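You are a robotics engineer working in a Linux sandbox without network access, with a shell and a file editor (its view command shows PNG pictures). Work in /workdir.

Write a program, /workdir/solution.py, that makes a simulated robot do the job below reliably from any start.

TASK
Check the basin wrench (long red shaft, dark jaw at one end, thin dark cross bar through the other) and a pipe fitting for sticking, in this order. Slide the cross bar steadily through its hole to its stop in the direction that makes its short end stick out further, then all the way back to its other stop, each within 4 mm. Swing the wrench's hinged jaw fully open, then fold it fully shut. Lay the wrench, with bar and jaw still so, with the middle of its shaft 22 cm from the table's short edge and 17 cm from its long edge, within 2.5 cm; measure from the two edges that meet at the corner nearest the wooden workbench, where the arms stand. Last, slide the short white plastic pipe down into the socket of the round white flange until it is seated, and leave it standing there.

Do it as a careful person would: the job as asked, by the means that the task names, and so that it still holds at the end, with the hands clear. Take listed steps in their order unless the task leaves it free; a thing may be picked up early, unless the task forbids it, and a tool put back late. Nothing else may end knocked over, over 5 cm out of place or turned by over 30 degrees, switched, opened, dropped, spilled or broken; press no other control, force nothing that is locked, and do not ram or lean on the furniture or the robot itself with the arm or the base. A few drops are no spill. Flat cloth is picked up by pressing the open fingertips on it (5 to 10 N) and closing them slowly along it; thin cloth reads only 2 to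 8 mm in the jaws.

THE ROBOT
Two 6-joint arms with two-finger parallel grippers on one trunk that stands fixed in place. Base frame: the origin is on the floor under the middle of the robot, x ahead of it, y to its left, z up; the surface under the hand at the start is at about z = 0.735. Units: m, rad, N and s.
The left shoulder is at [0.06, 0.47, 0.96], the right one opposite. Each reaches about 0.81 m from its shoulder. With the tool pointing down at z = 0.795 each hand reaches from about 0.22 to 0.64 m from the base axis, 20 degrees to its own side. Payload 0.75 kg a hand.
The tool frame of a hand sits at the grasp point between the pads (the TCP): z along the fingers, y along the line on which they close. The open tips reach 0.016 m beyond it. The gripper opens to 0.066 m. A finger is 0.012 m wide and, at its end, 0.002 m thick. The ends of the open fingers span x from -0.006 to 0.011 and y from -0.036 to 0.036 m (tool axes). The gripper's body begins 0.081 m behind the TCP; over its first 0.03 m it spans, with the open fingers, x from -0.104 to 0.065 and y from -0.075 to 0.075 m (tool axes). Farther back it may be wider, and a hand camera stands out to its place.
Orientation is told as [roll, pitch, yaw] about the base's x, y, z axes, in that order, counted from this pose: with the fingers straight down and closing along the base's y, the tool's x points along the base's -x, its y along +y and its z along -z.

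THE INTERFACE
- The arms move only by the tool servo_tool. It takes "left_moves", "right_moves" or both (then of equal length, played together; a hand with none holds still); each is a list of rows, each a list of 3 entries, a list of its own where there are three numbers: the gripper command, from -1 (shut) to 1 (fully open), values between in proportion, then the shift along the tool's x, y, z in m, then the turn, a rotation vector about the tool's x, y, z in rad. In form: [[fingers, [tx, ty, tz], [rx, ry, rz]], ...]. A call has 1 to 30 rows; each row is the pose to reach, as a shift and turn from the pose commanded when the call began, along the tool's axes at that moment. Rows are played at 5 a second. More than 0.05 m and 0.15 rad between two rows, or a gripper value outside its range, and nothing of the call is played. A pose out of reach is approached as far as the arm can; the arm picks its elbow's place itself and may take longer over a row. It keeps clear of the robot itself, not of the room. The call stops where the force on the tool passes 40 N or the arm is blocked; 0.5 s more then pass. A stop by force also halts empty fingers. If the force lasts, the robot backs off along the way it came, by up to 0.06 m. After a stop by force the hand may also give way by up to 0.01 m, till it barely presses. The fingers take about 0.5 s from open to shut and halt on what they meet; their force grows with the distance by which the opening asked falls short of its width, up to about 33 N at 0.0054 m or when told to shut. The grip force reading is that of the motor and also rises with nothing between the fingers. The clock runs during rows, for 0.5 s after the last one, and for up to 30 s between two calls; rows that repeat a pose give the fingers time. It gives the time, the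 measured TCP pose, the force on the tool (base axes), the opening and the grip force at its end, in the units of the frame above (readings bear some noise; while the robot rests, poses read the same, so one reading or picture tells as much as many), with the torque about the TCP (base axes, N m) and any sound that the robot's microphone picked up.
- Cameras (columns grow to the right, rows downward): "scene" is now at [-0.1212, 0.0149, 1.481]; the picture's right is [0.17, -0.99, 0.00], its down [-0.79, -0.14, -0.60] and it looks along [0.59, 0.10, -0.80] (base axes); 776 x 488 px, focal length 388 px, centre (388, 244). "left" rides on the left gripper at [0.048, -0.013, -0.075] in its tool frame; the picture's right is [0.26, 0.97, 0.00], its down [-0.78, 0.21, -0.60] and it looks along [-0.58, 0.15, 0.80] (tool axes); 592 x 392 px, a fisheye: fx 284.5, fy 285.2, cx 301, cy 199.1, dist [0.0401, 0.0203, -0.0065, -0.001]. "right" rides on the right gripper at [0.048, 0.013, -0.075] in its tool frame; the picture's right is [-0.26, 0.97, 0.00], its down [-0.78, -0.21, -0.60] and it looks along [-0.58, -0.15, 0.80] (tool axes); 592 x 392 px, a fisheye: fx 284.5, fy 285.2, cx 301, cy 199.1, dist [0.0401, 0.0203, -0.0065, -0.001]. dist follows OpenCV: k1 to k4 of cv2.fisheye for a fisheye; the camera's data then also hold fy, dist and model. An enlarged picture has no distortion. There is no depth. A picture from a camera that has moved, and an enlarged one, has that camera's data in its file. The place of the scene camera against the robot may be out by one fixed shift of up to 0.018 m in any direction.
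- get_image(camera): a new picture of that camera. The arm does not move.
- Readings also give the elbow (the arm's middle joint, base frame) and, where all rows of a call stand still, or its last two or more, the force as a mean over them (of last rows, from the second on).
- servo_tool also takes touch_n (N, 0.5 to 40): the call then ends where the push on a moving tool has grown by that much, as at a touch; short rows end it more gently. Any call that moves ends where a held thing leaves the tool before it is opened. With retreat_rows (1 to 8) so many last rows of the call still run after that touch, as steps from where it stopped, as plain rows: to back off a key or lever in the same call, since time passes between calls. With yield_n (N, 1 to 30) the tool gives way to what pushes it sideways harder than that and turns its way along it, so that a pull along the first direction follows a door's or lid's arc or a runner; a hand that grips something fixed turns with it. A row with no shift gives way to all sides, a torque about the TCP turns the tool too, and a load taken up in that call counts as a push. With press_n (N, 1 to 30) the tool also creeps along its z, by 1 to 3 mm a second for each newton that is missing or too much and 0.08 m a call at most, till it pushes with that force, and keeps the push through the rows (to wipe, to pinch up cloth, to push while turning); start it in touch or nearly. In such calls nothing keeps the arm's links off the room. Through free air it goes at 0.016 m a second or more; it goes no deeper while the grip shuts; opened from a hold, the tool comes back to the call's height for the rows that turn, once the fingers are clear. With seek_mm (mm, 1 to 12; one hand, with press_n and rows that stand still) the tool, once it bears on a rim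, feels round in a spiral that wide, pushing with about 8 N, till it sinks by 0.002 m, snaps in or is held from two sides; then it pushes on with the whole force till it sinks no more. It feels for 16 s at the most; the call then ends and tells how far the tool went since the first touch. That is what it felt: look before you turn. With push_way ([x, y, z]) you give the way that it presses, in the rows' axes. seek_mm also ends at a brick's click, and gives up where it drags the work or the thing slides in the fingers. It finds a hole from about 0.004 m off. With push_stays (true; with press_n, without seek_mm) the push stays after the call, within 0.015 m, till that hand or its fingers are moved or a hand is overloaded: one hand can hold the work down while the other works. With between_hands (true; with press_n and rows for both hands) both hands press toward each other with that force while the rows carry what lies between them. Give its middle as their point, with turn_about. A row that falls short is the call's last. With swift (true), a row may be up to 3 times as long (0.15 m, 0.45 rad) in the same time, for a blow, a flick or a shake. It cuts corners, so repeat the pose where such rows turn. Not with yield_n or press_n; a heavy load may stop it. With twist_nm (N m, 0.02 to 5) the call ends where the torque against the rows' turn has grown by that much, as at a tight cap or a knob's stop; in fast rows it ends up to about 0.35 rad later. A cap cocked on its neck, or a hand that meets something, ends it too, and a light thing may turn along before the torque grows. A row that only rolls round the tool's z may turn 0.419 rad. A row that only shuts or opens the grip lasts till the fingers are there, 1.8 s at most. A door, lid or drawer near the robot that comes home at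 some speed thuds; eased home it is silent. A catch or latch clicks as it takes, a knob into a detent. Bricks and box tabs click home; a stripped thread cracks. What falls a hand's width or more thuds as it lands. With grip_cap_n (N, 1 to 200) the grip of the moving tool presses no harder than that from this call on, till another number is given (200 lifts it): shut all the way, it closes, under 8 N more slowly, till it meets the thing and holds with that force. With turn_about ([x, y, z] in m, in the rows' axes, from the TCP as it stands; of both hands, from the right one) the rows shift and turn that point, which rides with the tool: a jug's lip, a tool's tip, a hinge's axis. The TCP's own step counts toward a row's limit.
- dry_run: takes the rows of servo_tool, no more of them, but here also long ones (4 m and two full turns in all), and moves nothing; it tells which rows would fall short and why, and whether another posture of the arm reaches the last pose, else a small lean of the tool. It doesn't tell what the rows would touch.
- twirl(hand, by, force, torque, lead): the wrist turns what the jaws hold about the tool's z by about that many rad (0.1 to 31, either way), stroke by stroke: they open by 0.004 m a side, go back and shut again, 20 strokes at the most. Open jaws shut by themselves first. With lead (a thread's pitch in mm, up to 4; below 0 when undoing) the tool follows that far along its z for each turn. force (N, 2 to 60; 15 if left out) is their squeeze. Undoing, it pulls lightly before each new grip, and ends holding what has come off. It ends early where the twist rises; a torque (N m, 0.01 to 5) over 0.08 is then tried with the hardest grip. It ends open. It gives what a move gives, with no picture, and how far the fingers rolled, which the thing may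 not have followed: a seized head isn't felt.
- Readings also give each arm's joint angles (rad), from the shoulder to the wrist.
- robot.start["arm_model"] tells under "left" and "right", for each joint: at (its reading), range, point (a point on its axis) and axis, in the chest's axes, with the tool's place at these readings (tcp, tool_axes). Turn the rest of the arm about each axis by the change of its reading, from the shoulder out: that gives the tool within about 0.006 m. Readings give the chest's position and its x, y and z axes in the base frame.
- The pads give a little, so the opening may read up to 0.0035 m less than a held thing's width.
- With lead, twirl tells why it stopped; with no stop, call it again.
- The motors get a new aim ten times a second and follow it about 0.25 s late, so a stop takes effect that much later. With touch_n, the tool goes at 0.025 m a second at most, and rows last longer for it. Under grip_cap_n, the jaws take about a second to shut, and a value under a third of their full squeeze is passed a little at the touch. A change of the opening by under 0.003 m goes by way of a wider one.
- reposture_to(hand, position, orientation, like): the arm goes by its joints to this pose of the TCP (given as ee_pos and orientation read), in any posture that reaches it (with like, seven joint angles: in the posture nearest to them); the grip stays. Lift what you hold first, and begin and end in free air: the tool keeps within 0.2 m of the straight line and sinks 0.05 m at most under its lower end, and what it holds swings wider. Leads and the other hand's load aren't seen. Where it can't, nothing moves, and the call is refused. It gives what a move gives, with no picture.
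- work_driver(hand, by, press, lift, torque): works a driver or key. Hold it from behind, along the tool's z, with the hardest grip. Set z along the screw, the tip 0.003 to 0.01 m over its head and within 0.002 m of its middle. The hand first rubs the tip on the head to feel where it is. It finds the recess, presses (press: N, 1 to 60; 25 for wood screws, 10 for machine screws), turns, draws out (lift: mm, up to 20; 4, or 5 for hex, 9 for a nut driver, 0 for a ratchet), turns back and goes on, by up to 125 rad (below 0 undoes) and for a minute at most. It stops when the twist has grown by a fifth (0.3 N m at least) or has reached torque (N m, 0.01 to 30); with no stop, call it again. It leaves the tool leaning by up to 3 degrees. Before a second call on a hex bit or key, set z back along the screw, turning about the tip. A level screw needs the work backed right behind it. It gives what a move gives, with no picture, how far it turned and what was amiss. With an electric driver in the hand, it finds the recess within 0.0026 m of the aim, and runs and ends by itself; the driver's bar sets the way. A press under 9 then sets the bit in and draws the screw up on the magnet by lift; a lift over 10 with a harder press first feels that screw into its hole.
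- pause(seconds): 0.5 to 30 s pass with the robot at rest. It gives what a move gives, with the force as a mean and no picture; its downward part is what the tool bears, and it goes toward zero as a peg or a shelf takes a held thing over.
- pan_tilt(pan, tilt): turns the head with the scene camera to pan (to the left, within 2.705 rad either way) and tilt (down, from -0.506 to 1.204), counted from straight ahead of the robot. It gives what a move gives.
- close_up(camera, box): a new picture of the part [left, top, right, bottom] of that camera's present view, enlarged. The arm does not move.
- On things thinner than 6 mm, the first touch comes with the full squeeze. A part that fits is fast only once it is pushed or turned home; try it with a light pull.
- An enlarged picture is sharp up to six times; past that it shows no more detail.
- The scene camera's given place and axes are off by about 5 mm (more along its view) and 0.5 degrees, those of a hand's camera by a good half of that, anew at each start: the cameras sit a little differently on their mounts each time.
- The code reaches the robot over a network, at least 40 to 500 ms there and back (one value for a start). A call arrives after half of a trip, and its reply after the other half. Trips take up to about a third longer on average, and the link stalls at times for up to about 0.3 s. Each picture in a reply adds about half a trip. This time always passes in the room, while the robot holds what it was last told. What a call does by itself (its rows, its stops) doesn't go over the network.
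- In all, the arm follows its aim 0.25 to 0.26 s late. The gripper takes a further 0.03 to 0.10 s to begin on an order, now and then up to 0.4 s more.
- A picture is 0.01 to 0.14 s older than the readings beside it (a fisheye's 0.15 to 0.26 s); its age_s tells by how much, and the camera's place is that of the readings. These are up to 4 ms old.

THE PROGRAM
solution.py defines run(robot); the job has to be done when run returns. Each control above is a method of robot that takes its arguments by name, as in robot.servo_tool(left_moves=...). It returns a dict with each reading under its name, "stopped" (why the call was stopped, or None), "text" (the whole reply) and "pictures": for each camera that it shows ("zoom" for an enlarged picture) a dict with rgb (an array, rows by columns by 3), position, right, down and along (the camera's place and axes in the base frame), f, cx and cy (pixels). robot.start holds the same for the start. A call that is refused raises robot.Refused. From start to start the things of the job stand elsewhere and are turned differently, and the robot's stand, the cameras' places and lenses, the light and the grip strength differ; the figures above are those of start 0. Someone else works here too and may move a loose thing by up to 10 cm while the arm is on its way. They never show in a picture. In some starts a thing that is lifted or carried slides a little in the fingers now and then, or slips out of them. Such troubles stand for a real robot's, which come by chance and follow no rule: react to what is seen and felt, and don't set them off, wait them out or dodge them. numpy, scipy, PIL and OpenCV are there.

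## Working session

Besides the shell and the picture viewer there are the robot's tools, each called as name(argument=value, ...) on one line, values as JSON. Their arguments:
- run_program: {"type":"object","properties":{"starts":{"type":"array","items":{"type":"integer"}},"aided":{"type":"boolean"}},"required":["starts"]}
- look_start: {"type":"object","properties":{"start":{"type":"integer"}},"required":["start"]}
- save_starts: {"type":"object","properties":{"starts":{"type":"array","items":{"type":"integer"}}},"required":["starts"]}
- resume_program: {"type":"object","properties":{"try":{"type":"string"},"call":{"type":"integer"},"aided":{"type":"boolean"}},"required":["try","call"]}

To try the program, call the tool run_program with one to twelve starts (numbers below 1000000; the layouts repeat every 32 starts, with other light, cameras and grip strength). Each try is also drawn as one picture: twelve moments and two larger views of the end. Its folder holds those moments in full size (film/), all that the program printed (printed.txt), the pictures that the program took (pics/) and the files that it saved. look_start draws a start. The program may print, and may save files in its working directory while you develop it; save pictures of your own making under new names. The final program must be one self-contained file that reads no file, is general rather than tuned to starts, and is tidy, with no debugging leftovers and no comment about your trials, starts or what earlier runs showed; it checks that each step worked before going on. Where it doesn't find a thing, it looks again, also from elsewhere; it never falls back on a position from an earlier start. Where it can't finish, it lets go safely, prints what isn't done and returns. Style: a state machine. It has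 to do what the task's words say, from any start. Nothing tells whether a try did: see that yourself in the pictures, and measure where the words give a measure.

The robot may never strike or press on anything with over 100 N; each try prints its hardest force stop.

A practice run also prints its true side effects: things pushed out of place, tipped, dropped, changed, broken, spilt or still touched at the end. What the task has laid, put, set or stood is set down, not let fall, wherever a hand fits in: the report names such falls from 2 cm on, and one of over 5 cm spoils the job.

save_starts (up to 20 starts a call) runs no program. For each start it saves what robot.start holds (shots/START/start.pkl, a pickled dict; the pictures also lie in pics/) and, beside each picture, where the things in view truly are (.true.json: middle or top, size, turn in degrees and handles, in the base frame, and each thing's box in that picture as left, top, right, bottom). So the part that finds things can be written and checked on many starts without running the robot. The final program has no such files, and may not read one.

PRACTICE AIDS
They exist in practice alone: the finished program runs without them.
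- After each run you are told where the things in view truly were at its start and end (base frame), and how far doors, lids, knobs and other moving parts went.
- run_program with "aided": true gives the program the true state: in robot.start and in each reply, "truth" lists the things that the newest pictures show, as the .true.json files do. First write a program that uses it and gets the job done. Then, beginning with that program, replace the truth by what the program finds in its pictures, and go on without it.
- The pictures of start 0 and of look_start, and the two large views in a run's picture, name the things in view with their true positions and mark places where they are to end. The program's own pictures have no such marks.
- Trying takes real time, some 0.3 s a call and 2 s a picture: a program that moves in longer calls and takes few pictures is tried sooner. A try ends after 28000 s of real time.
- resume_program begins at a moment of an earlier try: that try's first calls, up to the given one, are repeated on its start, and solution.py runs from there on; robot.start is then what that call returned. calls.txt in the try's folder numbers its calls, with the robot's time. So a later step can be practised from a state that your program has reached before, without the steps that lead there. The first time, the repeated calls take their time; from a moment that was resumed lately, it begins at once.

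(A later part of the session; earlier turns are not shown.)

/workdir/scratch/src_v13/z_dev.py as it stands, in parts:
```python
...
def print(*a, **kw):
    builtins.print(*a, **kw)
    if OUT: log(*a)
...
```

```bash
cd /workdir && cat src/e_bench.py; ls runs/073_start461; sed -n 95,150p runs/073_start461/calls.txt | cut -c1-220
```

```text
# ---------------------------------------------------------------- the table as the scene camera sees it

GOAL_FROM_EDGES = np.array([0.22, 0.17])
MAP_MIDDLE, MAP_CELLS, MAP_CELL = np.array([0.45, 0.0]), 330, 0.002
LOW_CLUTTER = 0.025


def signed_distance(mask):
    mask = mask.astype(np.uint8)
    return (cv2.distanceTransform(1 - mask, cv2.DIST_L2, 5) - cv2.distanceTransform(mask, cv2.DIST_L2, 5)) * MAP_CELL


def large(mask, area):
    """Those patches of a map that are larger than this."""
    _, patches, stats, _ = cv2.connectedComponentsWithStats(mask)
    return (stats[:, cv2.CC_STAT_AREA] * MAP_CELL ** 2 > area)[patches] & (patches > 0)


class Bench:
    """The table, the job's things on it, and a map of all else that lies there."""

    def __init__(self, robot):
        self.robot = robot
        self.table, self.wrench, self.pipe, self.flange = Table(), Wrench(), Pipe(), Flange()
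        self.things = [self.wrench, self.flange, self.pipe]
        self.whole = self.middles = self.goal = None
        self.low = self.tall = self.eaves = np.inf
        self.lift = 0.0

    def look(self, middle=None, half=0.0):
        size = self.robot.start['pictures']['scene']['rgb'].shape[1::-1]
        box = [0, 0, *size]
        if middle is not None:
            uv = self.whole.project(np.c_[middle[:2] + TABLE_CORNERS * half, np.full(4, TABLE)])
            box = np.r_[np.clip(uv.min(0), 0, np.subtract(size, 60)), np.clip(uv.max(0), 60, size)].round().astype(int).tolist()
        view = View(self.robot.close_up(camera='scene', box=box)['pictures']['zoom'])
        view.pose = shifted(view.told, Z * self.lift)
        view.blind = view.hit(view.pixels(), STAND_TOP)[..., 0] < STAND_FRONT + 0.005
        return view

    def lifted(self, views, lift):
        """Corrects the camera's height, in these views and in all later ones."""
        self.lift = lift
        for view in views:
            view.pose = shifted(view.told, Z * lift)
        return views

    def tiles(self):
        return [self.look(middle, (0.25, 0.3)) for middle in self.middles]

    def find_table(self, pan):
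        def before_robot(places, yaws):
            return places[..., 0] - TABLE_HALF[0] * abs(np.cos(yaws)) - TABLE_HALF[1] * abs(np.sin(yaws)) > -0.1

        self.robot.pan_tilt(pan=pan, tilt=0.85)
        self.lift = 0.0
        self.middles = [turn(Z * pan) @ [0.43, y, 0] for y in (0, -0.3, 0.3)]
        self.whole = self.look()
        found = self.table.sightings([self.whole], np.array([0.6, 0]), 0.8, allowed=before_robot)
        if not found or found[0][1].support() < 0.4:
            raise Trouble('the table is not found')
        self.table.x = found[0][1].x

    def find_goal(self, tiles):
        """Corrects the camera's height by the wrench's length, then measures off the goal from the corner nearest the robot.
        A jaw that seems a little open is more likely a wrong length."""
        wrench, table = self.wrench, self.table
        view = self.look(wrench.x, wrench.size + 0.01)
        pixel, trials = view.project(wrench.x[:3]), []
        for lift in np.arange(-10, 11) * 0.004:
            for _, fit in wrench.sightings(self.lifted([view], lift), view.hit(pixel, wrench.x[2]), 0.015, 0.03, count=2)[:1]:
                fit = wrench.refined([view], fit)
                trials.append((fit.support() - 0.6 * min(abs(fit.x[ANGLE]), 0.25), lift, fit.x))
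        score, lift, x = max(trials, key=first_of, default=(0, None, None))
        if score < wrench.least_support - 0.15:
            raise Trouble('the wrench is unclear')
        spread = np.r_[0.01, 0.01, 0.005, wrench.spread[3:5], 0.005]
        fit = Fit(self.lifted([view], lift), wrench.bodies, wrench.poses, x, spread, (0.002, 0.001))
        wrench.x = np.r_[fit.x[:2], x[2], fit.x[3:]]
        table.x = table.fit(self.lifted([self.whole] + tiles, lift + x[2] - fit.x[2]), table.x).x
        corner = min(TABLE_CORNERS, key=lambda c: norm(apply(table.pose, [*c * TABLE_HALF, 0])[:2]))
        self.goal = apply(table.pose, [*corner * (TABLE_HALF - GOAL_FROM_EDGES), 0])
        log('table', table.x.round(4), round(float(fit.support()), 2), 'lift', round(self.lift, 4), 'goal', self.goal.round(4))  # dev

    def on_table(self, places, yaws):
        return self.table.inside(places) > 0

    def confirm(self, thing):
        """Tells whether a close picture shows the thing at its last known place."""
        return thing.placed and thing.track([self.look(thing.x, thing.size + 0.01)])

    def find(self, thing, views, middles, radius):
        """Searches pictures for a thing, and takes the best place. The scene camera is not believed against a hand's."""
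        found = [(score, fit, view) for view, middle in zip(views, middles)
                 for score, fit in thing.sightings([view], middle, radius, allowed=self.on_table)]
        log('   find', thing.name, [(round(float(s), 2), round(float(f.support()), 2), f.x[:2].round(3).tolist()) for s, f, _ in sorted(found, key=first_of, reverse=True)[:5]])  # dev
        for score, fit, view in sorted(found, key=first_of, reverse=True):
            believed = view.joints is not None or not thing.refuted(fit.x)
            if believed and score > thing.least_score and thing.merit(view, fit) > thing.least_support:
                thing.adopt([view], fit)
                thing.placed = True
                return True
        return False

    def map_clutter(self, views):
        """Maps the distance to whatever else lies on the table, and to the big dark things, which are tall and overhang their shadows.
        A clear wrapping shows only as a slight dimming round its contents. What reaches up to the wrench may go on behind it.
        The eaves are kept from map to map, for a thing that comes to lie under them hides their shadow."""
        size = 2 * MAP_CELLS + 1
        busy, dim, dark, black = np.zeros((4, size, size), np.uint8)
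        for view in views:
            rgb, shown = view.from_above(MAP_MIDDLE, MAP_CELLS, MAP_CELL, TABLE)
            L = (np.log(rgb + 6.0) - np.log(view.white + 6.0)).astype(np.float32)
            light = L.mean(2)
            sharp = np.abs(light - cv2.GaussianBlur(light, (0, 0), 1.5)) > 0.09
            busy |= shown & (sharp | (np.ptp(L, axis=2) > 0.6) | (light < -1.7))
            dim |= shown & (np.abs(light - cv2.dilate(cv2.blur(light, (5, 5)), np.ones((41, 41))) + 0.32) < 0.17)
            dark |= shown & (L.max(2) < -0.8)
            black |= shown & (light < -1.6)
        own, shade = self.covered(views[0], self.things), self.covered(views[0], self.things, 0.7)
        s = np.arange(-MAP_CELLS, MAP_CELLS + 1) * MAP_CELL
        places = np.dstack([*np.meshgrid(s + MAP_MIDDLE[0], s + MAP_MIDDLE[1]), np.full(own.shape, TABLE)])
        busy &= (self.table.inside(places) > 0.022) & (views[0].hit(views[0].project(places), STAND_TOP)[..., 0] > STAND_FRONT + 0.028)
        low = large(cv2.morphologyEx(busy * (1 - shade), cv2.MORPH_CLOSE, np.ones((5, 5))), 0.0001)
        low |= (signed_distance(low) < 0.014) & (busy > own)
        low |= (signed_distance(low) < 0.026) & (cv2.morphologyEx(dim, cv2.MORPH_OPEN, np.ones((4, 4))) > shade)
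        dark |= signed_distance(cv2.medianBlur(black * low, 11)) < 0.012
        dark = large(cv2.medianBlur(dark * (1 - own) * (signed_distance(low) < 0.035), 11), 0.008)
        tall = signed_distance(signed_distance(dark) < 0.03) < -0.028
        low |= (signed_distance(low) < 0.016) & (self.covered(views[0], [self.wrench]) > 0)
        self.low, self.tall = signed_distance(low) + 0.003, signed_distance(tall)
        self.eaves = np.minimum(self.eaves, self.tall)

    def covered(self, view, things, shadow=0.0):
        """A map of what things hide from a view, with shadows that are so long for their height."""
        mask = np.zeros((2 * MAP_CELLS + 1,) * 2, np.uint8)
        for x, y, top, radius in np.vstack([thing.discs() for thing in things]):
            for point in view.hit(view.project([[x, y, TABLE], [x, y, top]]), TABLE):
                cv2.circle(mask, self.cells(point).tolist(), int((radius + 0.009 + shadow * (top - TABLE)) / MAP_CELL), 1, -1)
        return mask

    def cells(self, points):
        return np.clip(np.round((points[..., :2] - MAP_MIDDLE) / MAP_CELL).astype(int) + MAP_CELLS, 0, 2 * MAP_CELLS)

    def clutter_gap(self, discs):
        """How far discs (x, y, the height of their bottom, radius) keep from the clutter."""
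        c, r = self.cells(discs).T
        height = discs[:, 2] - TABLE
        layers = (self.low[r, c], LOW_CLUTTER), (np.where(height < LOW_CLUTTER, self.tall[r, c], self.eaves[r, c]), TALL_CLUTTER)
        return min(np.maximum(distance - discs[:, 3], height - top).min() for distance, top in layers)

    def overhang(self, discs):
        """Grows as discs get under the eaves of a tall thing, from where they cannot be lifted high."""
        c, r = self.cells(discs).T
        return 2 * nearness((self.eaves[r, c] - discs[:, 3]).min())

    def headroom(self, points):
        """How far points must keep over the table to pass the tall things; it falls off steeply beside them."""
        c, r = self.cells(points).T
        return TALL_CLUTTER + 0.008 - 2 * np.maximum(self.eaves[r, c] - 0.012, 0)

    def crowding(self, discs, *but, leeway=0.0):
        """Grows as discs near the clutter or the job's things."""
        others = np.vstack([np.zeros((0, 4))] + [thing.discs() for thing in self.things if thing not in but])
        return 0.5 * nearness(self.clutter_gap(discs) - leeway) + nearness(disc_gap(discs, others))

    def exposure(self, discs):
        """Grows as a thing nears the table's rim or goes out of sight behind the robot's stand."""
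        rim = (self.table.inside(discs) - discs[:, 3]).min()
        return nearness((rim - 0.01) / 4) + 0.3 * nearness((discs[:, 0].min() - STAND_FRONT - 0.02) / 4)


def disc_gap(discs, others):
    apart = norm(discs[:, None, :2] - others[:, :2]) - discs[:, None, 3] - others[:, 3]
    return np.maximum(apart, discs[:, None, 2] - others[:, 2]).min(initial=1.0)


def nearness(distance):
    return max(0.0, 1 - distance / 0.006) ** 2


calls.txt
film
film.png
pics
printed.txt
solution.py
95 212.3 s close_up
96 218.6 s servo_tool
97 219.7 s servo_tool
98 221.8 s servo_tool
99 223.8 s servo_tool
100 225.6 s servo_tool
101 225.8 s close_up
102 231.3 s servo_tool
103 231.5 s close_up
104 234.1 s servo_tool
105 235.4 s servo_tool
106 237.0 s servo_tool
107 238.3 s servo_tool
108 239.9 s servo_tool
109 241.6 s servo_tool
110 243.3 s servo_tool
111 244.5 s servo_tool
112 248.6 s servo_tool
113 250.2 s servo_tool
114 251.9 s servo_tool
115 253.1 s servo_tool
116 254.6 s servo_tool
117 256.5 s servo_tool
118 258.3 s servo_tool
119 258.5 s close_up
120 265.9 s servo_tool
121 266.1 s close_up
122 267.4 s close_up
123 267.8 s close_up
124 268.2 s close_up
125 268.6 s close_up
126 269.6 s close_up
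127 271.4 s close_up
128 271.9 s close_up
129 307.7 s servo_tool
130 307.9 s close_up
131 310.1 s servo_tool
132 311.6 s servo_tool
133 312.9 s servo_tool
134 314.4 s servo_tool
135 316.0 s servo_tool
136 317.1 s servo_tool
137 318.9 s servo_tool
138 321.0 s servo_tool
139 327.9 s servo_tool
140 329.3 s servo_tool
141 330.4 s servo_tool
142 330.7 s close_up
143 334.2 s servo_tool
144 335.7 s servo_tool
145 336.9 s servo_tool
146 338.0 s servo_tool
147 340.8 s servo_tool
148 343.5 s servo_tool
149 346.2 s servo_tool
150 347.8 s servo_tool
```

```bash
cd /workdir && ls runs/073_start461/pics | tr '\n' ' ' | sed 's/[0-9]*_[a-z]*.json //g'; cat runs/073_start461/printed.txt; cat src/d_things.py | sed -n 1,260p
```

```text
000_left.png 000_right.png 000_scene.png 005_zoom.png 006_zoom.png 007_zoom.png 008_zoom.png 009_zoom.png 011_zoom.png 013_zoom.png 016_zoom.png 018_zoom.png 021_zoom.png 023_zoom.png 026_zoom.png 028_zoom.png 031_zoom.png 033_zoom.png 036_zoom.png 037_zoom.png 039_zoom.png 040_zoom.png 043_zoom.png 045_zoom.png 048_zoom.png 050_zoom.png 053_zoom.png 055_zoom.png 058_zoom.png 060_zoom.png 063_zoom.png 064_zoom.png 066_zoom.png 067_zoom.png 068_zoom.png 069_zoom.png 070_zoom.png 071_zoom.png 075_zoom.png 089_zoom.png 092_zoom.png 106_zoom.png 110_zoom.png 119_zoom.png 126_zoom.png 129_zoom.png 147_zoom.png 149_zoom.png 150_zoom.png 151_zoom.png 152_zoom.png 153_zoom.png 154_zoom.png 155_zoom.png 156_zoom.png 160_zoom.png 173_zoom.png 184_zoom.png 193_zoom.png 194_zoom.png The job is done.
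# ---------------------------------------------------------------- the things

class Chart:
    """A view as seen from above, to try a thing at all places of a square at once."""

    def __init__(self, view, thing, middle, radius):
        self.view, self.thing, self.middle = view, thing, np.array(middle[:2])
        self.n, self.pad = int(radius / thing.cell), int(thing.size / thing.cell) + 4
        self.layers, self.answers = {}, {}

    def layer(self, level):
        if level not in self.layers:
            rgb, shown = self.view.from_above(self.middle, self.n + self.pad, self.thing.cell, TABLE + 0.008 * level + 0.001)
            features = edge_features(rgb)
            slopes = [cv2.Sobel(features, cv2.CV_32F, dx, 1 - dx) / 8 for dx in (1, 0)]
            self.layers[level] = shown, *slopes, self.thing.paint(cv2.blur(rgb, (3, 3)), self.view.white)
        return self.layers[level]

    def answer(self, level, kind, way):
        """Where there is an edge of this kind that faces this way; with no kind, where the colour suits."""
        if (level, kind, way) not in self.answers:
            shown, gx, gy, value = self.layer(level)
            if kind is not None:
                gx, gy = gx[..., kind], gy[..., kind]
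                slope = gx ** 2 + gy ** 2 + 1e-6
                facing = -(gx * np.cos(way * np.pi / 12) + gy * np.sin(way * np.pi / 12)) / np.sqrt(slope)
                value = (facing if kind == PALE else np.maximum(facing, 0)) ** 10 * slope / (1 + slope)
            self.answers[level, kind, way] = np.dstack([value * shown, shown]).astype(np.float32)
        return self.answers[level, kind, way]

    def tally(self, points, kinds=None, angles=0.0):
        """The mean answer at these points, for each shift of them; it fades where too few of them are in view."""
        size = 2 * self.n + 1
        cells = np.clip(np.round((points[:, :2] - self.middle) / self.thing.cell).astype(int) + self.pad, 0, 2 * self.pad)
        levels = np.round((points[:, 2] - TABLE) / 0.008).astype(int)
        ways = np.round(angles * 12 / np.pi).astype(int) % 24
        total = np.zeros((size, size, 2), np.float32)
        for r, c, *key in np.broadcast(cells[:, 1], cells[:, 0], levels, kinds, ways):
            total += self.answer(*key)[r:r + size, c:c + size]
        return total[..., 0] / np.maximum(total[..., 1], max(0.55 * total[self.n, self.n, 1], 0.2 * len(points)))


class Thing:
    """A thing that lies flat; x holds its x, y, z and yaw, and whatever else of it can move."""

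    cell = 0.002
    reaches = (0.006, 0.003, 0.002, 0.001)
    period = 2 * np.pi
    weight = 0.0

    def __init__(self):
        self.x = np.array(self.rest, float)
        self.placed = False
        self.misses = []

    def poses(self, x):
        return [flat_frame(*x[:4])] * len(self.bodies)

    @property
    def pose(self):
        return flat_frame(*self.x[:4])

    def paint(self, rgb, white):
        """How well colours suit the thing, from 0 to 1."""
        L = np.log(rgb + 6.0) - np.log(white + 6.0)
        return np.clip((L.mean(-1) + 1.5) / 0.5, 0, 1) * np.clip((0.55 - np.ptp(L, axis=-1)) / 0.2, 0, 1)

    def likeness(self, chart, poses):
        """How much each place of a chart looks like the thing, from 0 to 1."""
        view = chart.view
        samples = outline(view, self.bodies, poses)
        samples = samples[::1 + len(samples) // 130]
        points = placed(samples, poses)
        along = view.hit(view.project(placed(samples, poses, 0.001)), points[:, 2]) - points
        edges = chart.tally(points, samples[:, 7].astype(int), np.arctan2(along[:, 0], -along[:, 1]))
        return edges * chart.tally(apply(poses[0], self.core)) ** 2

    def search(self, view, middle, radius, swing=np.pi, count=4, allowed=None):
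        """Rough places within a square where a picture looks like the thing, the best first, each with its likeness."""
        chart = Chart(view, self, middle, radius)
        step = 1.6 * self.cell / self.size
        n = int(min(swing, self.period / 2) / step + 0.5)
        yaws = self.x[3] + np.arange(-n, n + 1) * step
        s = np.arange(-chart.n, chart.n + 1) * self.cell
        places = np.dstack(np.meshgrid(middle[0] + s, middle[1] + s))
        best, turns = np.zeros((2, len(s), len(s)))
        for yaw in yaws:
            score = self.likeness(chart, self.poses(np.r_[middle[:2], self.x[2], yaw, self.x[4:]]))
            turns[score > best] = yaw
            best = np.maximum(best, score)
        if allowed is not None:
            best *= allowed(places, turns)
        found = []
        for _ in range(count):
            r, c = np.unravel_index(best.argmax(), best.shape)
            found.append((best[r, c], np.r_[places[r, c], self.x[2], turns[r, c], self.x[4:]]))
            cv2.circle(best, (int(c), int(r)), 2 if radius < 0.05 else 6, 0, -1)
        return found

    def fit(self, views, guess, reaches=None):
        return Fit(views, self.bodies, self.poses, guess, self.spread, reaches or self.reaches)

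    def merit(self, view, fit):
        return fit.support()

    def sightings(self, views, *square, **options):
        """Fits to the views from the places that a search of the first one gives, the best first, each with its score."""
        found = [(likeness, self.fit(views, x)) for likeness, x in self.search(views[0], *square, **options) if likeness > 0.02]
        return sorted(((likeness * self.merit(views[0], fit), fit) for likeness, fit in found), key=first_of, reverse=True)

    def adopt(self, views, fit):
        self.x = fit.x

    def track(self, views):
        """Looks for the thing near its last place. Tells whether it is there."""
        keep('track', views, name=self.name, x=self.x, radius=0.025)  # dev
        found = self.sightings(views, self.x, 0.025, 0.25) + self.sightings(views, self.x, 0.005, 0.03, count=1)
        fits = [(self.merit(views[0], fit), fit) for score, fit in found if score > 0.45 * self.least_score]
        merit, fit = max(fits, key=first_of, default=(0, None))
        log('   track', self.name, [(round(float(score), 2), round(float(fit.support()), 2), ((fit.x - self.x)[:4] * 1000).round().tolist()) for score, fit in sorted(found, key=lambda f: -f[1].support())[:1]])  # dev
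        if merit > self.least_support:
            self.adopt(views, fit)
        return merit > self.least_support

    def in_depth(self, views, radius):
        """Its place, with the height, as views from several sides have it; None if they don't show it."""
        fits = []
        for height in (0, -0.005, 0.005):
            trial = copy.copy(self)
            trial.x = np.r_[self.x[:2], self.x[2] + height, self.x[3:]]
            fits += [Fit(views, self.bodies, self.poses, fit.x, np.r_[self.spread[:2], 0.005, self.spread[3:]], self.reaches)
                     for _, fit in trial.sightings(views, trial.x, radius, 0.12, count=2)[:1]]
        best = max(fits, key=Fit.support, default=None)
        log('   depth', [(round(float(f.support()), 2), round((f.x[2] - self.x[2]) * 1000, 1)) for f in fits])  # dev
        return best.x if best and best.support() > self.least_support else None

    def lost_in_glare(self, view):
        points = apply(self.pose, self.core)
        return view.glare(view.project(points[view.shows(points)])).sum() > 0.8 * len(points)

    def missed(self):
        self.misses.append(self.x)
        self.placed = not self.refuted(self.x)

    def refuted(self, x):
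        """Whether a hand has twice failed to find it there."""
        return sum(norm(x[:2] - miss[:2]) < 0.02 for miss in self.misses) > 1

    def discs(self, x=None, top=True):
        """The room that it takes, as rows of x, y, the height of its top or bottom, and a radius."""
        poses = self.poses(self.x if x is None else x)
        return np.vstack([np.c_[apply(T, d[:, :3])[:, :2], TABLE + d[:, 2] * top, d[:, 3]] for T, d in zip(poses, self.room)])


def spots(a, b, height, radius, n=1):
    return np.c_[np.linspace(a, b, n), np.full(n, height), np.full(n, radius)]


SLIDE, ANGLE = 4, 5
SHAFT_RADIUS = 0.0088
BAR_TRAVEL = 0.030
BAR_LINE = np.array([[-0.1210, -0.0218], [-0.1231, -0.0064], [-0.1238, 0.0166], [-0.1248, 0.0346],
                     [-0.1277, 0.0546], [-0.1341, 0.0766], [-0.1432, 0.1002]])
CAP_LENGTH = 0.0047
JAW_TRAVEL = np.radians(60)
JAW_PIVOT = np.array([0.1408, 0.0039, 0.001])


def wrench_bodies():
    line = np.c_[BAR_LINE, np.full(len(BAR_LINE), -0.001)]
    shaft = [(rod([-0.14, 0, -0.001], [0.126, 0, 0.001], SHAFT_RADIUS), RED, 0.003),
             (prism([(0.125, -0.0082), (0.1396, -0.0082), (0.1396, 0.0082), (0.125, 0.0082)], -0.01, 0.012), DARK, 0.0015)]
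    bar = [(rod(a, b, 0.0043, 16), DARK, 0.002) for a, b in zip(line, line[1:])]
    bar.append((rod(line[0], line[0] + CAP_LENGTH * unit(line[0] - line[1]), 0.0063, 24), DARK, 0.001))
    back = [(0.0008, 0.0122), (0.0109, 0.0082), (0.0121, -0.0307), (0.0026, -0.0399), (0.0002, -0.029)]
    hook = [(0.0026, -0.0399), (-0.0131, -0.0352), (-0.0142, -0.0196), (0.0002, -0.018)]
    jaw = [(prism(part, -0.0087, 0.0087), DARK, 0.0015) for part in (back, hook)]
    return [shaft, bar, jaw]


class Wrench(Thing):
    """Origin in the shaft's middle, x toward the jaw, y toward the bar's long end; the bar slides and the jaw turns."""

    name = 'basin wrench'
    size = 0.19
    cell = 0.003
    weight = 5.0
    rest = (0, 0, TABLE + 0.009, 0, 0.01, 0)
    spread = (0.01, 0.01, 0, 0.04, 0.01, 0.1)
    bodies = wrench_bodies()
    head = [bodies[0], [], bodies[2] + [(ring([0.0005, -0.0009, 0.0122], Z, 0.0039, 24), BRIGHT, 0.0007, Z)]]
    core = np.linspace([-0.13, 0, 0], [0.12, 0, 0], 26)
    room = [spots((-0.133, 0), (0.135, 0), 0.02, 0.01, 24),
            np.vstack([spots(a, b, 0.014, 0.006, 3)[:2] for a, b in zip(BAR_LINE, BAR_LINE[1:])] + [spots(BAR_LINE[-1], 0, 0.014, 0.006)]),
            spots((0.002, 0.002), (-0.001, -0.026), 0.02, 0.014, 3)]
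    least_score, least_support = 0.26, 0.4
    seen = None

    def merit(self, view, fit):
        """The shaft alone fits anywhere along itself, so the bar or the jaw must fit too."""
        return min(fit.support(), max(fit.support(1), fit.support(2)) - 0.04)

    def refined(self, views, fit):
        """The best fit with the bar and the jaw tried all along their ways. The shadow under the bar's cap passes for the cap,
        so a fit one cap further out wins if it is nearly as good."""
        for body, j, travel, low in ((1, SLIDE, BAR_TRAVEL, -0.25), (2, ANGLE, JAW_TRAVEL, -0.12)):
            if fit.support(body) > 0:
                starts = [np.where(np.arange(6) == j, value, fit.x) for value in np.linspace(0, travel, 5)]
                fit = max([fit] + [self.fit(views, x) for x in starts], key=lambda f: f.support() * (low < f.x[j] / travel < 1.12))
        further = self.fit(views, fit.x + CAP_LENGTH * (np.arange(6) == SLIDE), (0.0015, 0.001))
        return further if further.support() > fit.support() - 0.045 or fit.x[SLIDE] < -CAP_LENGTH / 2 else fit

    def head_fit(self, views, x):
        """A fit to the head alone, whose bright rivet pins the hinge. In the whole, an error of length passes for a turn of the jaw."""
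        starts = [np.r_[apply(flat_frame(*x[:4]), X * along), x[3:5], x[5] + along * swing]
                  for along in np.arange(-2, 3) * 0.002 for swing in (-30, 30)]
        return max((Fit(views, self.head, self.poses, start, (0.004, 0.004, 0, 0.01, 0, 0.1), FINE_REACHES[1:]) for start in starts),
                   key=lambda fit: fit.support(2))

    def adopt(self, views, fit):
        """A part that is not seen well stays as it was."""
        fit = self.refined(views, fit)
        head = self.head_fit(views, fit.x) if fit.support(2) > 0 else fit
        cap = apply(self.poses(fit.x)[1], [*BAR_LINE[0], 0])
        self.seen = {SLIDE: fit.support(1) > 0.5 and fit.doubt[SLIDE] < 0.001 and any(view.shows(cap) for view in views),
                     ANGLE: head.support(2) > 0.55 and head.doubt[ANGLE] < 0.02}
        log('   parts', [round(float(fit.support(b)), 2) for b in range(3)], (fit.doubt * 1000).round(1), 'slide', round(fit.x[4] * 1000, 1), 'jaw', round(np.degrees(fit.x[5]), 1), round(np.degrees(head.x[5]), 1), round(float(head.support(2)), 2))  # dev
        self.x = np.where([self.seen.get(j, True) for j in range(6)], np.r_[fit.x[:ANGLE], head.x[ANGLE]], self.x)

    def poses(self, x):
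        T = flat_frame(*x[:4])
        return [T, T @ frame(p=-Y * x[4]), T @ frame(turn(Z * x[5]), JAW_PIVOT)]

    def paint(self, rgb, white):
        L = np.log(rgb + 6.0) - np.log(white + 6.0)
        return np.clip((L[..., 0] - L[..., 1] - 0.15) / 0.25, 0, 1)


PIPE_LENGTH, PIPE_RADIUS = 0.110, 0.01065
PIPE_RIMS = (PIPE_RADIUS, PALE), (0.0079, DARK)
PIPE_SKIN = np.vstack([ring(X * x * PIPE_LENGTH, X, PIPE_RADIUS, 12) for x in np.linspace(-0.5, 0.5, 9)])


class Pipe(Thing):
    """Origin in its middle, x along it."""

    name = 'white pipe'
    size = 0.09
    period = np.pi
    rest = (0, 0, TABLE + PIPE_RADIUS, 0)
    spread = (0.01, 0.01, 0, 0.08)
    bodies = [[(rod(-X * PIPE_LENGTH / 2, X * PIPE_LENGTH / 2, PIPE_RADIUS), PALE, 0.002)]
              + [(ring(way * PIPE_LENGTH / 2, X, radius), kind, 0.0015, way) for way in (X, -X) for radius, kind in PIPE_RIMS]]
    core = np.array([(x, y, 0) for x in np.linspace(-0.04, 0.04, 7) for y in (-0.007, 0, 0.007)])
    room = [spots((-0.046, 0), (0.046, 0), 2 * PIPE_RADIUS, 0.012, 9)]
    least_score, least_support = 0.19, 0.62
    halo = np.array([(x, y, 0) for x in np.linspace(-0.05, 0.05, 6) for y in (-0.03, -0.02, 0.02, 0.03)])
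    beyond = np.array([(x, y, 0) for x in (0.068, 0.075, 0.082) for y in (-0.012, -0.006, 0, 0.006, 0.012)])

    def likeness(self, chart, poses):
```

View /workdir/runs/073_start461/film.png

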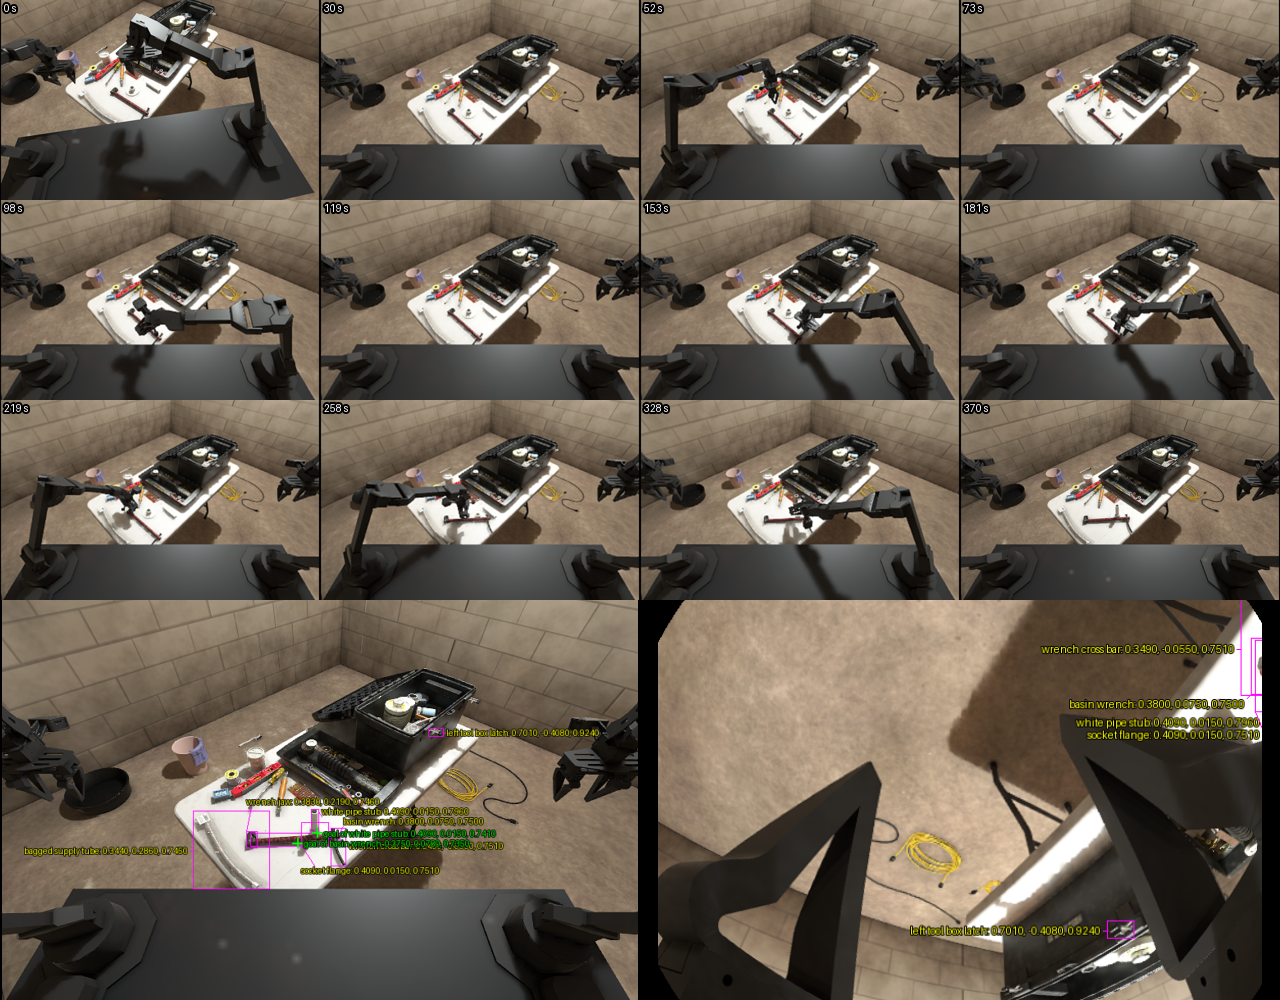

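```bash
cd /workdir && cat tools/build.sh && cat > solution.py <<'E'
def run(robot):
    r = robot.get_image(camera='left')
    for t in r.get('truth', []):
        n = t.get('name', '')
        if any(k in n for k in ('flange', 'basin', 'pipe stub')):
            print({k: v for k, v in t.items() if k in ('name', 'middle', 'turn', 'top')})
E
```

```text
#!/bin/bash
# usage: build.sh [extra.py]   |   build.sh final   |   build.sh resume runs/NNN/ck_x.pkl
cd /workdir
if [ "$1" = final ]; then cat src/[a-y]_*.py | grep -v '# dev$' | sed 's/  # final$//' > solution.py
elif [ "$1" = resume ]; then cat src/[a-z]_*.py | grep -v '# final$' > solution.py
cat >> solution.py <<EOT
def run(robot):
    D = restore(Spy(robot), '/workdir/$2')
    D['job'].run_from(getattr(D['job'], D['name']))
EOT
else cat src/[a-z]_*.py $1 | grep -v '# final$' > solution.py; fi
python3 -m py_compile solution.py
```

resume_program(try="073_start461", call=109, aided=true)

```text
start 461: the program ran to its end; ended at 242 s after 1 calls; force stops 0; side effects: basin wrench is still touched; picture: runs/074_start461/film.png
truly, at the start (base frame, m): wrench cross bar middle [0.231, 0.023, 0.744], slid to 0.008 (shut 0.0, open 0.03); wrench jaw middle [0.45, 0.19, 0.746], turned to 0.2 degrees (shut 0.0, open 60.0); basin wrench middle [0.342, 0.094, 0.745], turned 46.0 degrees; white pipe stub middle [0.438, -0.064, 0.746], turned -138.0 degrees; socket flange middle [0.438, 0.071, 0.751], turned 30.0 degrees; bagged supply tube middle [0.344, 0.286, 0.745], turned 43.0 degrees; brad box middle [0.569, 0.353, 0.746], turned 108.0 degrees; large roller wheel middle [0.501, 0.14, 0.747], turned to 0.7 degrees (shut 0.0, open 360.0); solder spool middle [0.645, 0.325, 0.756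], turned 5.0 degrees; torpedo level middle [0.647, 0.234, 0.747], turned 136.0 degrees; spline roller middle [0.59, 0.135, 0.747], turned -3.0 degrees; rubber eraser block middle [0.517, -0.142, 0.747], turned 35.0 degrees; large screwdriver middle [0.604, 0.193, 0.748], turned 153.0 degrees; square key middle [0.544, -0.14, 0.742], turned -56.0 degrees; bagged drain plug middle [0.73, 0.245, 0.775], turned -45.0 degrees; rubber stopper middle [0.539, -0.167, 0.746], turned 45.0 degrees
truly, at the end (base frame, m): wrench cross bar middle [0.23, 0.029, 0.744], slid to 0.0004 (shut 0.0, open 0.03); wrench jaw middle [0.453, 0.193, 0.746], turned to 0.0 degrees (shut 0.0, open 60.0); basin wrench middle [0.346, 0.097, 0.745], turned 47.0 degrees; white pipe stub middle [0.438, -0.064, 0.746], turned -138.0 degrees; socket flange middle [0.374, 0.02, 0.751], turned 32.0 degrees; large roller wheel middle [0.501, 0.14, 0.747], turned to 0.7 degrees (shut 0.0, open 360.0); bagged supply tube middle [0.344, 0.286, 0.745], turned 43.0 degrees; spline roller middle [0.59, 0.135, 0.747], turned -3.0 degrees; midget wrench pouch middle [0.587, 0.056, 0.738], turned 44.0 degrees; rubber eraser block middle [0.517, -0.142, 0.747], turned 35.0 degrees; carpenter pencil middle [0.569, -0.104, 0.741], turned 27.0 degrees; amber screwdriver middle [0.603, -0.039, 0.751], turned -134.0 degrees; large screwdriver middle [0.604, 0.193, 0.748], turned 153.0 degrees; torpedo level middle [0.647, 0.234, 0.747], turned 136.0 degrees; half-inch wrench middle [0.654, -0.006, 0.741], turned 45.0 degrees; brad box middle [0.569, 0.353, 0.746], turned 108.0 degrees
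truly, parts that move: wrench cross bar slides from 0 (shut) to 30 (open) mm: 8 at the start, -0 to 30 on the way, 0.4 at the end; wrench jaw turns from 0 (shut) to 60 (open) degrees: 0.2 at the start, -0 to 60 on the way, 0 at the end; large roller wheel turns from 0 (shut) to 360 (open) degrees: 0.7 at the start, 0.7 to 0.7 on the way, 0.7 at the end; left tool box latch turns from 0 (shut) to 100 (open) degrees: 84 at the start, 84 to 84 on the way, 84 at the end
{'name': 'basin wrench'}
{'name': 'white pipe stub'}
{'name': 'socket flange'}
```

```bash
cd /workdir && cat src/z_dev.py; cat tools/dev.py; grep -n "==\|held\|carried\|set \|lifted\|^plan" runs/072_start445/out.txt | cut -c1-260 | head -40; head -c 900 runs/072_start445/trace.txt
```

```text
import pickle
np.set_printoptions(suppress=True, linewidth=200)
import builtins
def log(*a):
    if OUT: builtins.print(*a, file=OUT[0], flush=True)
    else: builtins.print(*a)
def print(*a, **kw):
    builtins.print(*a, **kw)
    if OUT: log(*a)
OUT = []
def truth(reply, name):
    for t in reply.get('truth', []):
        if t['name'] == name: return t
class Spy:
    def __init__(s, robot): s.r = robot; s.start = robot.start; s.Refused = robot.Refused; s.n = 0; s.last = robot.start; s.f = open('trace.txt', 'w'); OUT[:] = [open('out.txt', 'w')]
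    def __getattr__(s, name):
        def call(**kw):
            r = getattr(s.r, name)(**kw); s.n += 1; s.last = r; report(s)
            side = 'left' if 'left_moves' in kw or kw.get('hand') == 'left' else 'right'
            opts = {k: (np.degrees(v).round().astype(int).tolist() if k == 'like' else v) for k, v in kw.items() if not k.endswith('_moves') and k not in ('position', 'orientation')}
            extra = [l for l in r['text'].split('\n') if not l.startswith(('t:', 'left_', 'right_', 'chest', 'head', 'left joints', 'right joints'))]
            s.f.write(f"{s.n} {name} {opts} t={r.get('t')} " + (f"{side} p={r[side+'_ee_pos']} o={r[side+'_orientation']} F={r[side+'_force']} T={r[side+'_ft_torque']} w={r[side+'_grip_width']} g={r[side+'_grasp_force']} " if 'left_ee_pos' in r else '') + ' | '.join(extra)[:400] + '\n'); s.f.flush()
            return r
        return call
def state(reply):
    w, b, j = (truth(reply, n) for n in ('basin wrench', 'wrench cross bar', 'wrench jaw'))
    return f"W {w and (w['centre'], w['yaw'], w['tilt'])} bar {b and b['now']} jaw {j and j['now']}"

SEEN = {}
KEPT = []
def report(robot):
    for t in robot.last.get('truth', []): SEEN[t['name']] = t
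    if not SEEN: return ''
    now = {t['name'] for t in robot.last.get('truth', [])}
    def g(n, f): return (f(SEEN[n]) + ('' if n in now else '?')) if n in SEEN else '-'
    pose = lambda t: '%d,%d,%d y%d t%d' % (*[round(c * 1000) for c in t['centre']], t['yaw'], t['tilt'])
    return ' | '.join(['W ' + g('basin wrench', pose), g('wrench cross bar', lambda t: str(t['now'])), g('wrench jaw', lambda t: str(t['now'])),
                       'P ' + g('white pipe stub', pose), 'F ' + g('socket flange', pose)])
def meta(view):
    d = {k: v for k, v in view.__dict__.items() if k not in ('rgb', 'features', 'blind')}
    d['blind'] = None if view.blind is None else np.packbits(view.blind)
    d['sum'] = int(view.rgb.astype(np.int64).sum())
    return d
def keep(kind, views, **kw):
    KEPT.append({'kind': kind, 'views': [meta(v) for v in views], 'truth': copy.deepcopy(SEEN), **copy.deepcopy(kw)})
def save_kept():
    pickle.dump(KEPT, open('log.pkl', 'wb'))
import os
class Pk(pickle.Pickler):
    def persistent_id(s, o):
        if isinstance(o, Spy): return 'robot'
        if isinstance(o, type) and globals().get(o.__name__) is o and o.__module__ == Job.__module__: return 'c:' + o.__name__
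class Unpk(pickle.Unpickler):
    def persistent_load(s, p): return s.robot if p == 'robot' else globals()[p[2:]]
def checkpoint(job, name, **kw):
    if 'truth' not in job.robot.start or name in ('set_up', 'calibrate', 'recover'): return
    job.bench.whole.features = None
    with open('ck_%03d_%s.pkl' % (job.robot.n, name), 'wb') as f:
        Pk(f).dump({'job': job, 'name': name, 'n': job.robot.n, 'start': job.robot.start, 'seen': SEEN, **kw})
def restore(robot, path):
    u = Unpk(open(path, 'rb')); u.robot = robot; D = u.load()
    robot.n, robot.start = D['n'], D['start']; SEEN.update(D['seen'])
    def load(p): u = Unpk(open(p, 'rb')); u.robot = robot; return u.load()
    upgrade(D, path, load)
    return D
def upgrade(D, path, load):
    import glob
    b = D['job'].bench
    if not hasattr(b, 'eaves'):
        b.low = b.tall = b.eaves = np.inf
        if b.clutter:
            b.low, b.tall, b.eaves = b.clutter[0][0], b.clutter[1][0], b.clutter[1][0]
            for f in sorted(glob.glob(os.path.dirname(path) + '/ck_*slide_bar_out.pkl'))[:1]: b.eaves = np.minimum(b.eaves, load(f)['job'].bench.clutter[1][0])
import sys, glob, json, os
for _f in sorted(glob.glob(os.environ.get('SRC','/workdir/src')+'/[a-z]_*.py')): exec(compile(''.join('\n' if l.endswith('# final\n') else l for l in open(_f)), _f, 'exec'))
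def save(path, im): cv2.imwrite(path, np.ascontiguousarray(np.clip(im,0,255).astype(np.uint8)[..., ::-1]) if im.ndim == 3 else im)
def grid(ims, cols, w=None):
    if w: ims = [cv2.resize(i, (w, int(i.shape[0]*w/i.shape[1])), interpolation=cv2.INTER_AREA) for i in ims]
    H = max(i.shape[0] for i in ims); W = max(i.shape[1] for i in ims); rows = (len(ims)+cols-1)//cols
    out = np.zeros((H*rows, W*cols, 3), np.uint8)
    for k, i in enumerate(ims):
        if i.ndim == 2: i = np.dstack([i]*3)
        out[k//cols*H:k//cols*H+i.shape[0], k%cols*W:k%cols*W+i.shape[1]] = i
    return out
def load_view(path):
    d = json.load(open(path[:-4]+'.json')); d['rgb'] = cv2.imread(path)[..., ::-1].copy(); return View(d)
def ortho(view, T, xr, yr, res):
    xs = np.arange(xr[0], xr[1], res); ys = np.arange(yr[1], yr[0], -res); A, B = np.meshgrid(xs, ys)
    uv = view.project(apply(T, np.dstack([A, B, 0*A]))).astype(np.float32)
    return cv2.remap(view.rgb, uv[..., 0], uv[..., 1], cv2.INTER_CUBIC)
def marks(view, fit, v=0, scale=1):
    im = cv2.resize(view.rgb, None, fx=scale, fy=scale, interpolation=cv2.INTER_CUBIC)
    for m, h in zip(fit.marks, fit.hit):
        if m[0] == v: cv2.circle(im, tuple(((m[1:3]+0.5)*scale*8-4).astype(int).tolist()), 8, (0, 255, 0) if h > 0.4 else (0, 80, 255), -1, cv2.LINE_AA, 3)
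    return im
def crop(im, uv, m=20, size=400):
    lo = uv.min(0)-m; hi = uv.max(0)+m; c = (lo+hi)/2; s = (hi-lo).max()
    M = np.array([[size/s, 0, size/2-c[0]*size/s], [0, size/s, size/2-c[1]*size/s]])
    return cv2.warpAffine(im, M, (size, size), flags=cv2.INTER_CUBIC)
def views_of(run, key='views'):
    D = pickle.load(open(f'/workdir/runs/{run}/log.pkl','rb')); out = []
    for d in D[key]:
        v = View.__new__(View); v.__dict__.update(d); v.white = whiteness(v.rgb); out.append(v)
    return out, D

_PICS = {}
def records(run, kind=None, name=None):
    """Kept records of a run, with their views loaded."""
    run = sorted(glob.glob(f'/workdir/runs/{run}*'))[0]
    out = []
    if run not in _PICS:
        _PICS[run] = [(p, json.load(open(p[:-4] + '.json'))) for p in sorted(glob.glob(run + '/pics/*zoom.png'))]
    for r in pickle.load(open(run + '/log.pkl', 'rb')):
        if (kind and r['kind'] != kind) or (name and r.get('name') != name): continue
        views = []
        for m in r['views']:
            v = View.__new__(View); v.__dict__.update(m); v.features = None; v.rgb = None
            for p, j in _PICS[run]:
                if abs(j['f'] - m['f']) < 0.2 and norm(np.array(j['position']) - m['told'][:3, 3]) < 0.0003 and norm(np.array(j['along']) - m['told'][:3, 2]) < 0.002:
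                    rgb = cv2.imread(p)[..., ::-1].copy()
                    if int(rgb.astype(np.int64).sum()) == m['sum']: v.rgb, v.path = rgb, p; break
            if v.rgb is None: continue
            if m['blind'] is not None: v.blind = np.unpackbits(m['blind'])[:v.rgb[..., 0].size].reshape(v.rgb.shape[:2]) > 0
            views.append(v)
        out.append({**r, 'views': views, 'run': os.path.basename(run)})
    return out
1:== set_up W 362,103,745 y46 t0 | 0.008 | 0.2 | P 355,-75,746 y178 t0 | F 462,16,751 y108 t0
6:== calibrate W 362,103,745 y46 t0 | 0.008 | 0.2 | P 355,-75,746 y178 t0 | F 462,16,751 y108 t0
25:== survey W 362,103,745 y46 t0 | 0.008 | 0.2 | P 355,-75,746 y178 t0 | F 462,16,751 y108 t0
31:== slide_bar_out W 362,103,745 y46 t0 | 0.008 | 0.2 | P 355,-75,746 y178 t0 | F 462,16,751 y108 t0
32:plan basin wrench 1 0.06 right [62. 50. 71.  0. 59. 99.]
38:   held 0.0089 [ 0.7  0.4  0.9  2.3 -2.3  1.3] W 362,104,745 y46 t1 | 0.0079 | 0.8 | P 403,-102,746 y178 t19 | F 462,16,751 y108 t0
43:== slide_bar_back W 365,104,745 y48 t0 | 0.03 | -0.0 | P 403,-102,746 y178 t19 | F 462,16,751 y108 t0
44:plan basin wrench 1 0.11 right [59. 50. 71.  0. 59. 95.]
50:   held 0.0091 [ 0.5  0.6  1.1 -2.  -0.5 -0.8] W 366,104,745 y48 t0 | 0.0294 | 0.7 | P 403,-102,746 y178 t19 | F 462,16,751 y108 t0
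55:== swing_jaw W 366,110,745 y47 t0 | 0.0 | -0.0 | P 403,-102,746 y178 t19 | F 462,16,751 y108 t0
56:plan basin wrench 2 0.0 left [ 34.  46.  80.  -0.  55. -10.]
62:   held 0.0263 [ 0.3 -0.4  0.9 -2.   3.2 -0.9] W 366,110,745 y47 t0 | 0.0 | -0.0 | P 403,-102,746 y178 t19 | F 462,16,751 y108 t0
70:== lay_wrench W 364,110,745 y47 t0 | 0.0 | -0.0 | P 403,-102,746 y178 t19 | F 462,16,751 y108 t0
72:plan white pipe 0 0.09 right [  54.   45.   82.   -0.   53. -125.]
79:   held 0.0202 [-1.1  0.9  0.9  1.8 -4.8  0.2] W 364,110,745 y47 t0 | 0.0 | -0.0 | P 403,-101,745 y178 t21 | F 462,16,751 y108 t0
80:   lifted 0.018 [-0.5  1.5  0.3  0.4 -1.3  1.5] W 364,110,745 y47 t0 | 0.0 | -0.0 | P 404,-101,764 y178 t21 | F 462,16,751 y108 t0
81:   carried [ 0.9 -1.7 -0.6 -1.7 -1.6  2.4] 0.0202 W 364,110,745 y47 t0 | 0.0 | -0.0 | P 435,-98,763 y178 t21 | F 462,16,751 y108 t0
82:   set [ 0.6 -0.3  0.2  1.9  0.  -1.8] W 364,110,745 y47 t0 | 0.0 | -0.0 | P 435,-96,746 y178 t21 | F 462,16,751 y108 t0
84:plan basin wrench 0 1.47 left [  41.   43.   91.   33.   53. -115.]
90:   held 0.0169 [ 0.4 -0.7  0.4 -1.2 -2.4 -0.6] W 365,108,745 y47 t0 | 0.0008 | 0.0 | P 435,-96,746 y178 t19 | F 462,16,751 y108 t0
91:   lifted 0.018 [-0.1  0.2 -0.3 -0.6 -5.2 -1.9] W 365,109,763 y47 t0 | 0.0008 | 0.0 | P 435,-96,746 y178 t19 | F 462,16,751 y108 t0
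92:   carried [-1.8 -1.7 -2.8 -0.3 -2.5 -3.2] 0.0169 W 407,42,761 y53 t0 | 0.0008 | 0.0 | P 435,-96,746 y178 t19 | F 462,16,751 y108 t0
93:   set [ 0.1  1.3 -0.1 -1.7  3.   3.2] W 409,46,745 y53 t0 | 0.0008 | 0.0 | P 435,-96,746 y178 t19 | F 462,16,751 y108 t0
96:== check_wrench W 409,46,745 y53 t0 | 0.0008 | 0.0 | P 435,-96,746 y178 t19 | F 465,14,751 y108 t0
100:== survey W 409,46,745 y53 t0 | 0.0008 | 0.0 | P 435,-96,746 y178 t19 | F 465,14,751 y108 t0
105:== seat_pipe W 409,46,745 y53 t0 | 0.0008 | 0.0 | P 435,-96,746 y178 t19 | F 465,14,751 y108 t0
106:plan white pipe 0 0.49 right [ 56.  43.  93. -48.  36.  95.]
111:   held 0.0205 [ 1.5  1.7 -0.3  3.4 -5.  -0.5] W 409,46,745 y53 t0 | 0.0008 | 0.0 | P 436,-94,746 y178 t20 | F 465,14,751 y108 t0
112:== find_socket W 409,46,745 y53 t0 | 0.0008 | 0.0 | P 483,19,838 y-16 t90 | F 465,14,751 y108 t0
116:== enter_socket W 409,46,745 y53 t0 | 0.0008 | 0.0 | P 484,20,846 y-112 t90 | F 465,14,751 y108 t0
118:== push_home W 409,46,745 y53 t0 | 0.0008 | 0.0 | P 477,18,815 y18 t76 | F 465,14,751 y108 t0
122:== check_all W 409,46,745 y53 t0 | 0.0008 | 0.0 | P 467,18,796 y83 t90 | F 467,18,751 y107 t0
1 servo_tool {} t=3.2 left p=[0.2994, 0.5499, 1.0499] o=[0.0, 0.003, 0.002] F=[12.7, 3.8, 3.6] T=[0.03, -0.45, 0.07] w=0.0659 g=0.1 
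2 servo_tool {} t=8.0 right p=[0.2999, -0.5486, 1.05] o=[0.0, 0.0, 0.0] F=[13.1, -3.5, 5.2] T=[-0.1, -0.41, -0.03] w=0.0658 g=0.1 
3 pan_tilt {'pan': 0.0, 'tilt': 0.85} t=9.2 right p=[0.2995, -0.5489, 1.0498] o=[0.0, 0.0, 0.0] F=[10.1, -2.5, 3.1] T=[-0.11, -0.31, -0.02] w=0.0658 g=0.0 
4 close_up {'camera': 'scene', 'box': [0, 0, 776, 488]} t=None 1.00 times; it has an f, cx and cy of its own
5 close_up {'camera': 'scene', 'box': [263, 215, 513, 359]} t=None 3.10 times; it has an f, cx and cy of its own
6 close_up {'camera': 'scene', 'box': [388, 215, 638, 359]} t=None 3.10 times; it has an f, cx and cy of its own
7 close_up {'camera': 'scene', 'box': [137, 215, 388, 359]} t=None 3.09 times; it has an f, cx and cy of its own
8 close_up {'camera': 'scene', '
```

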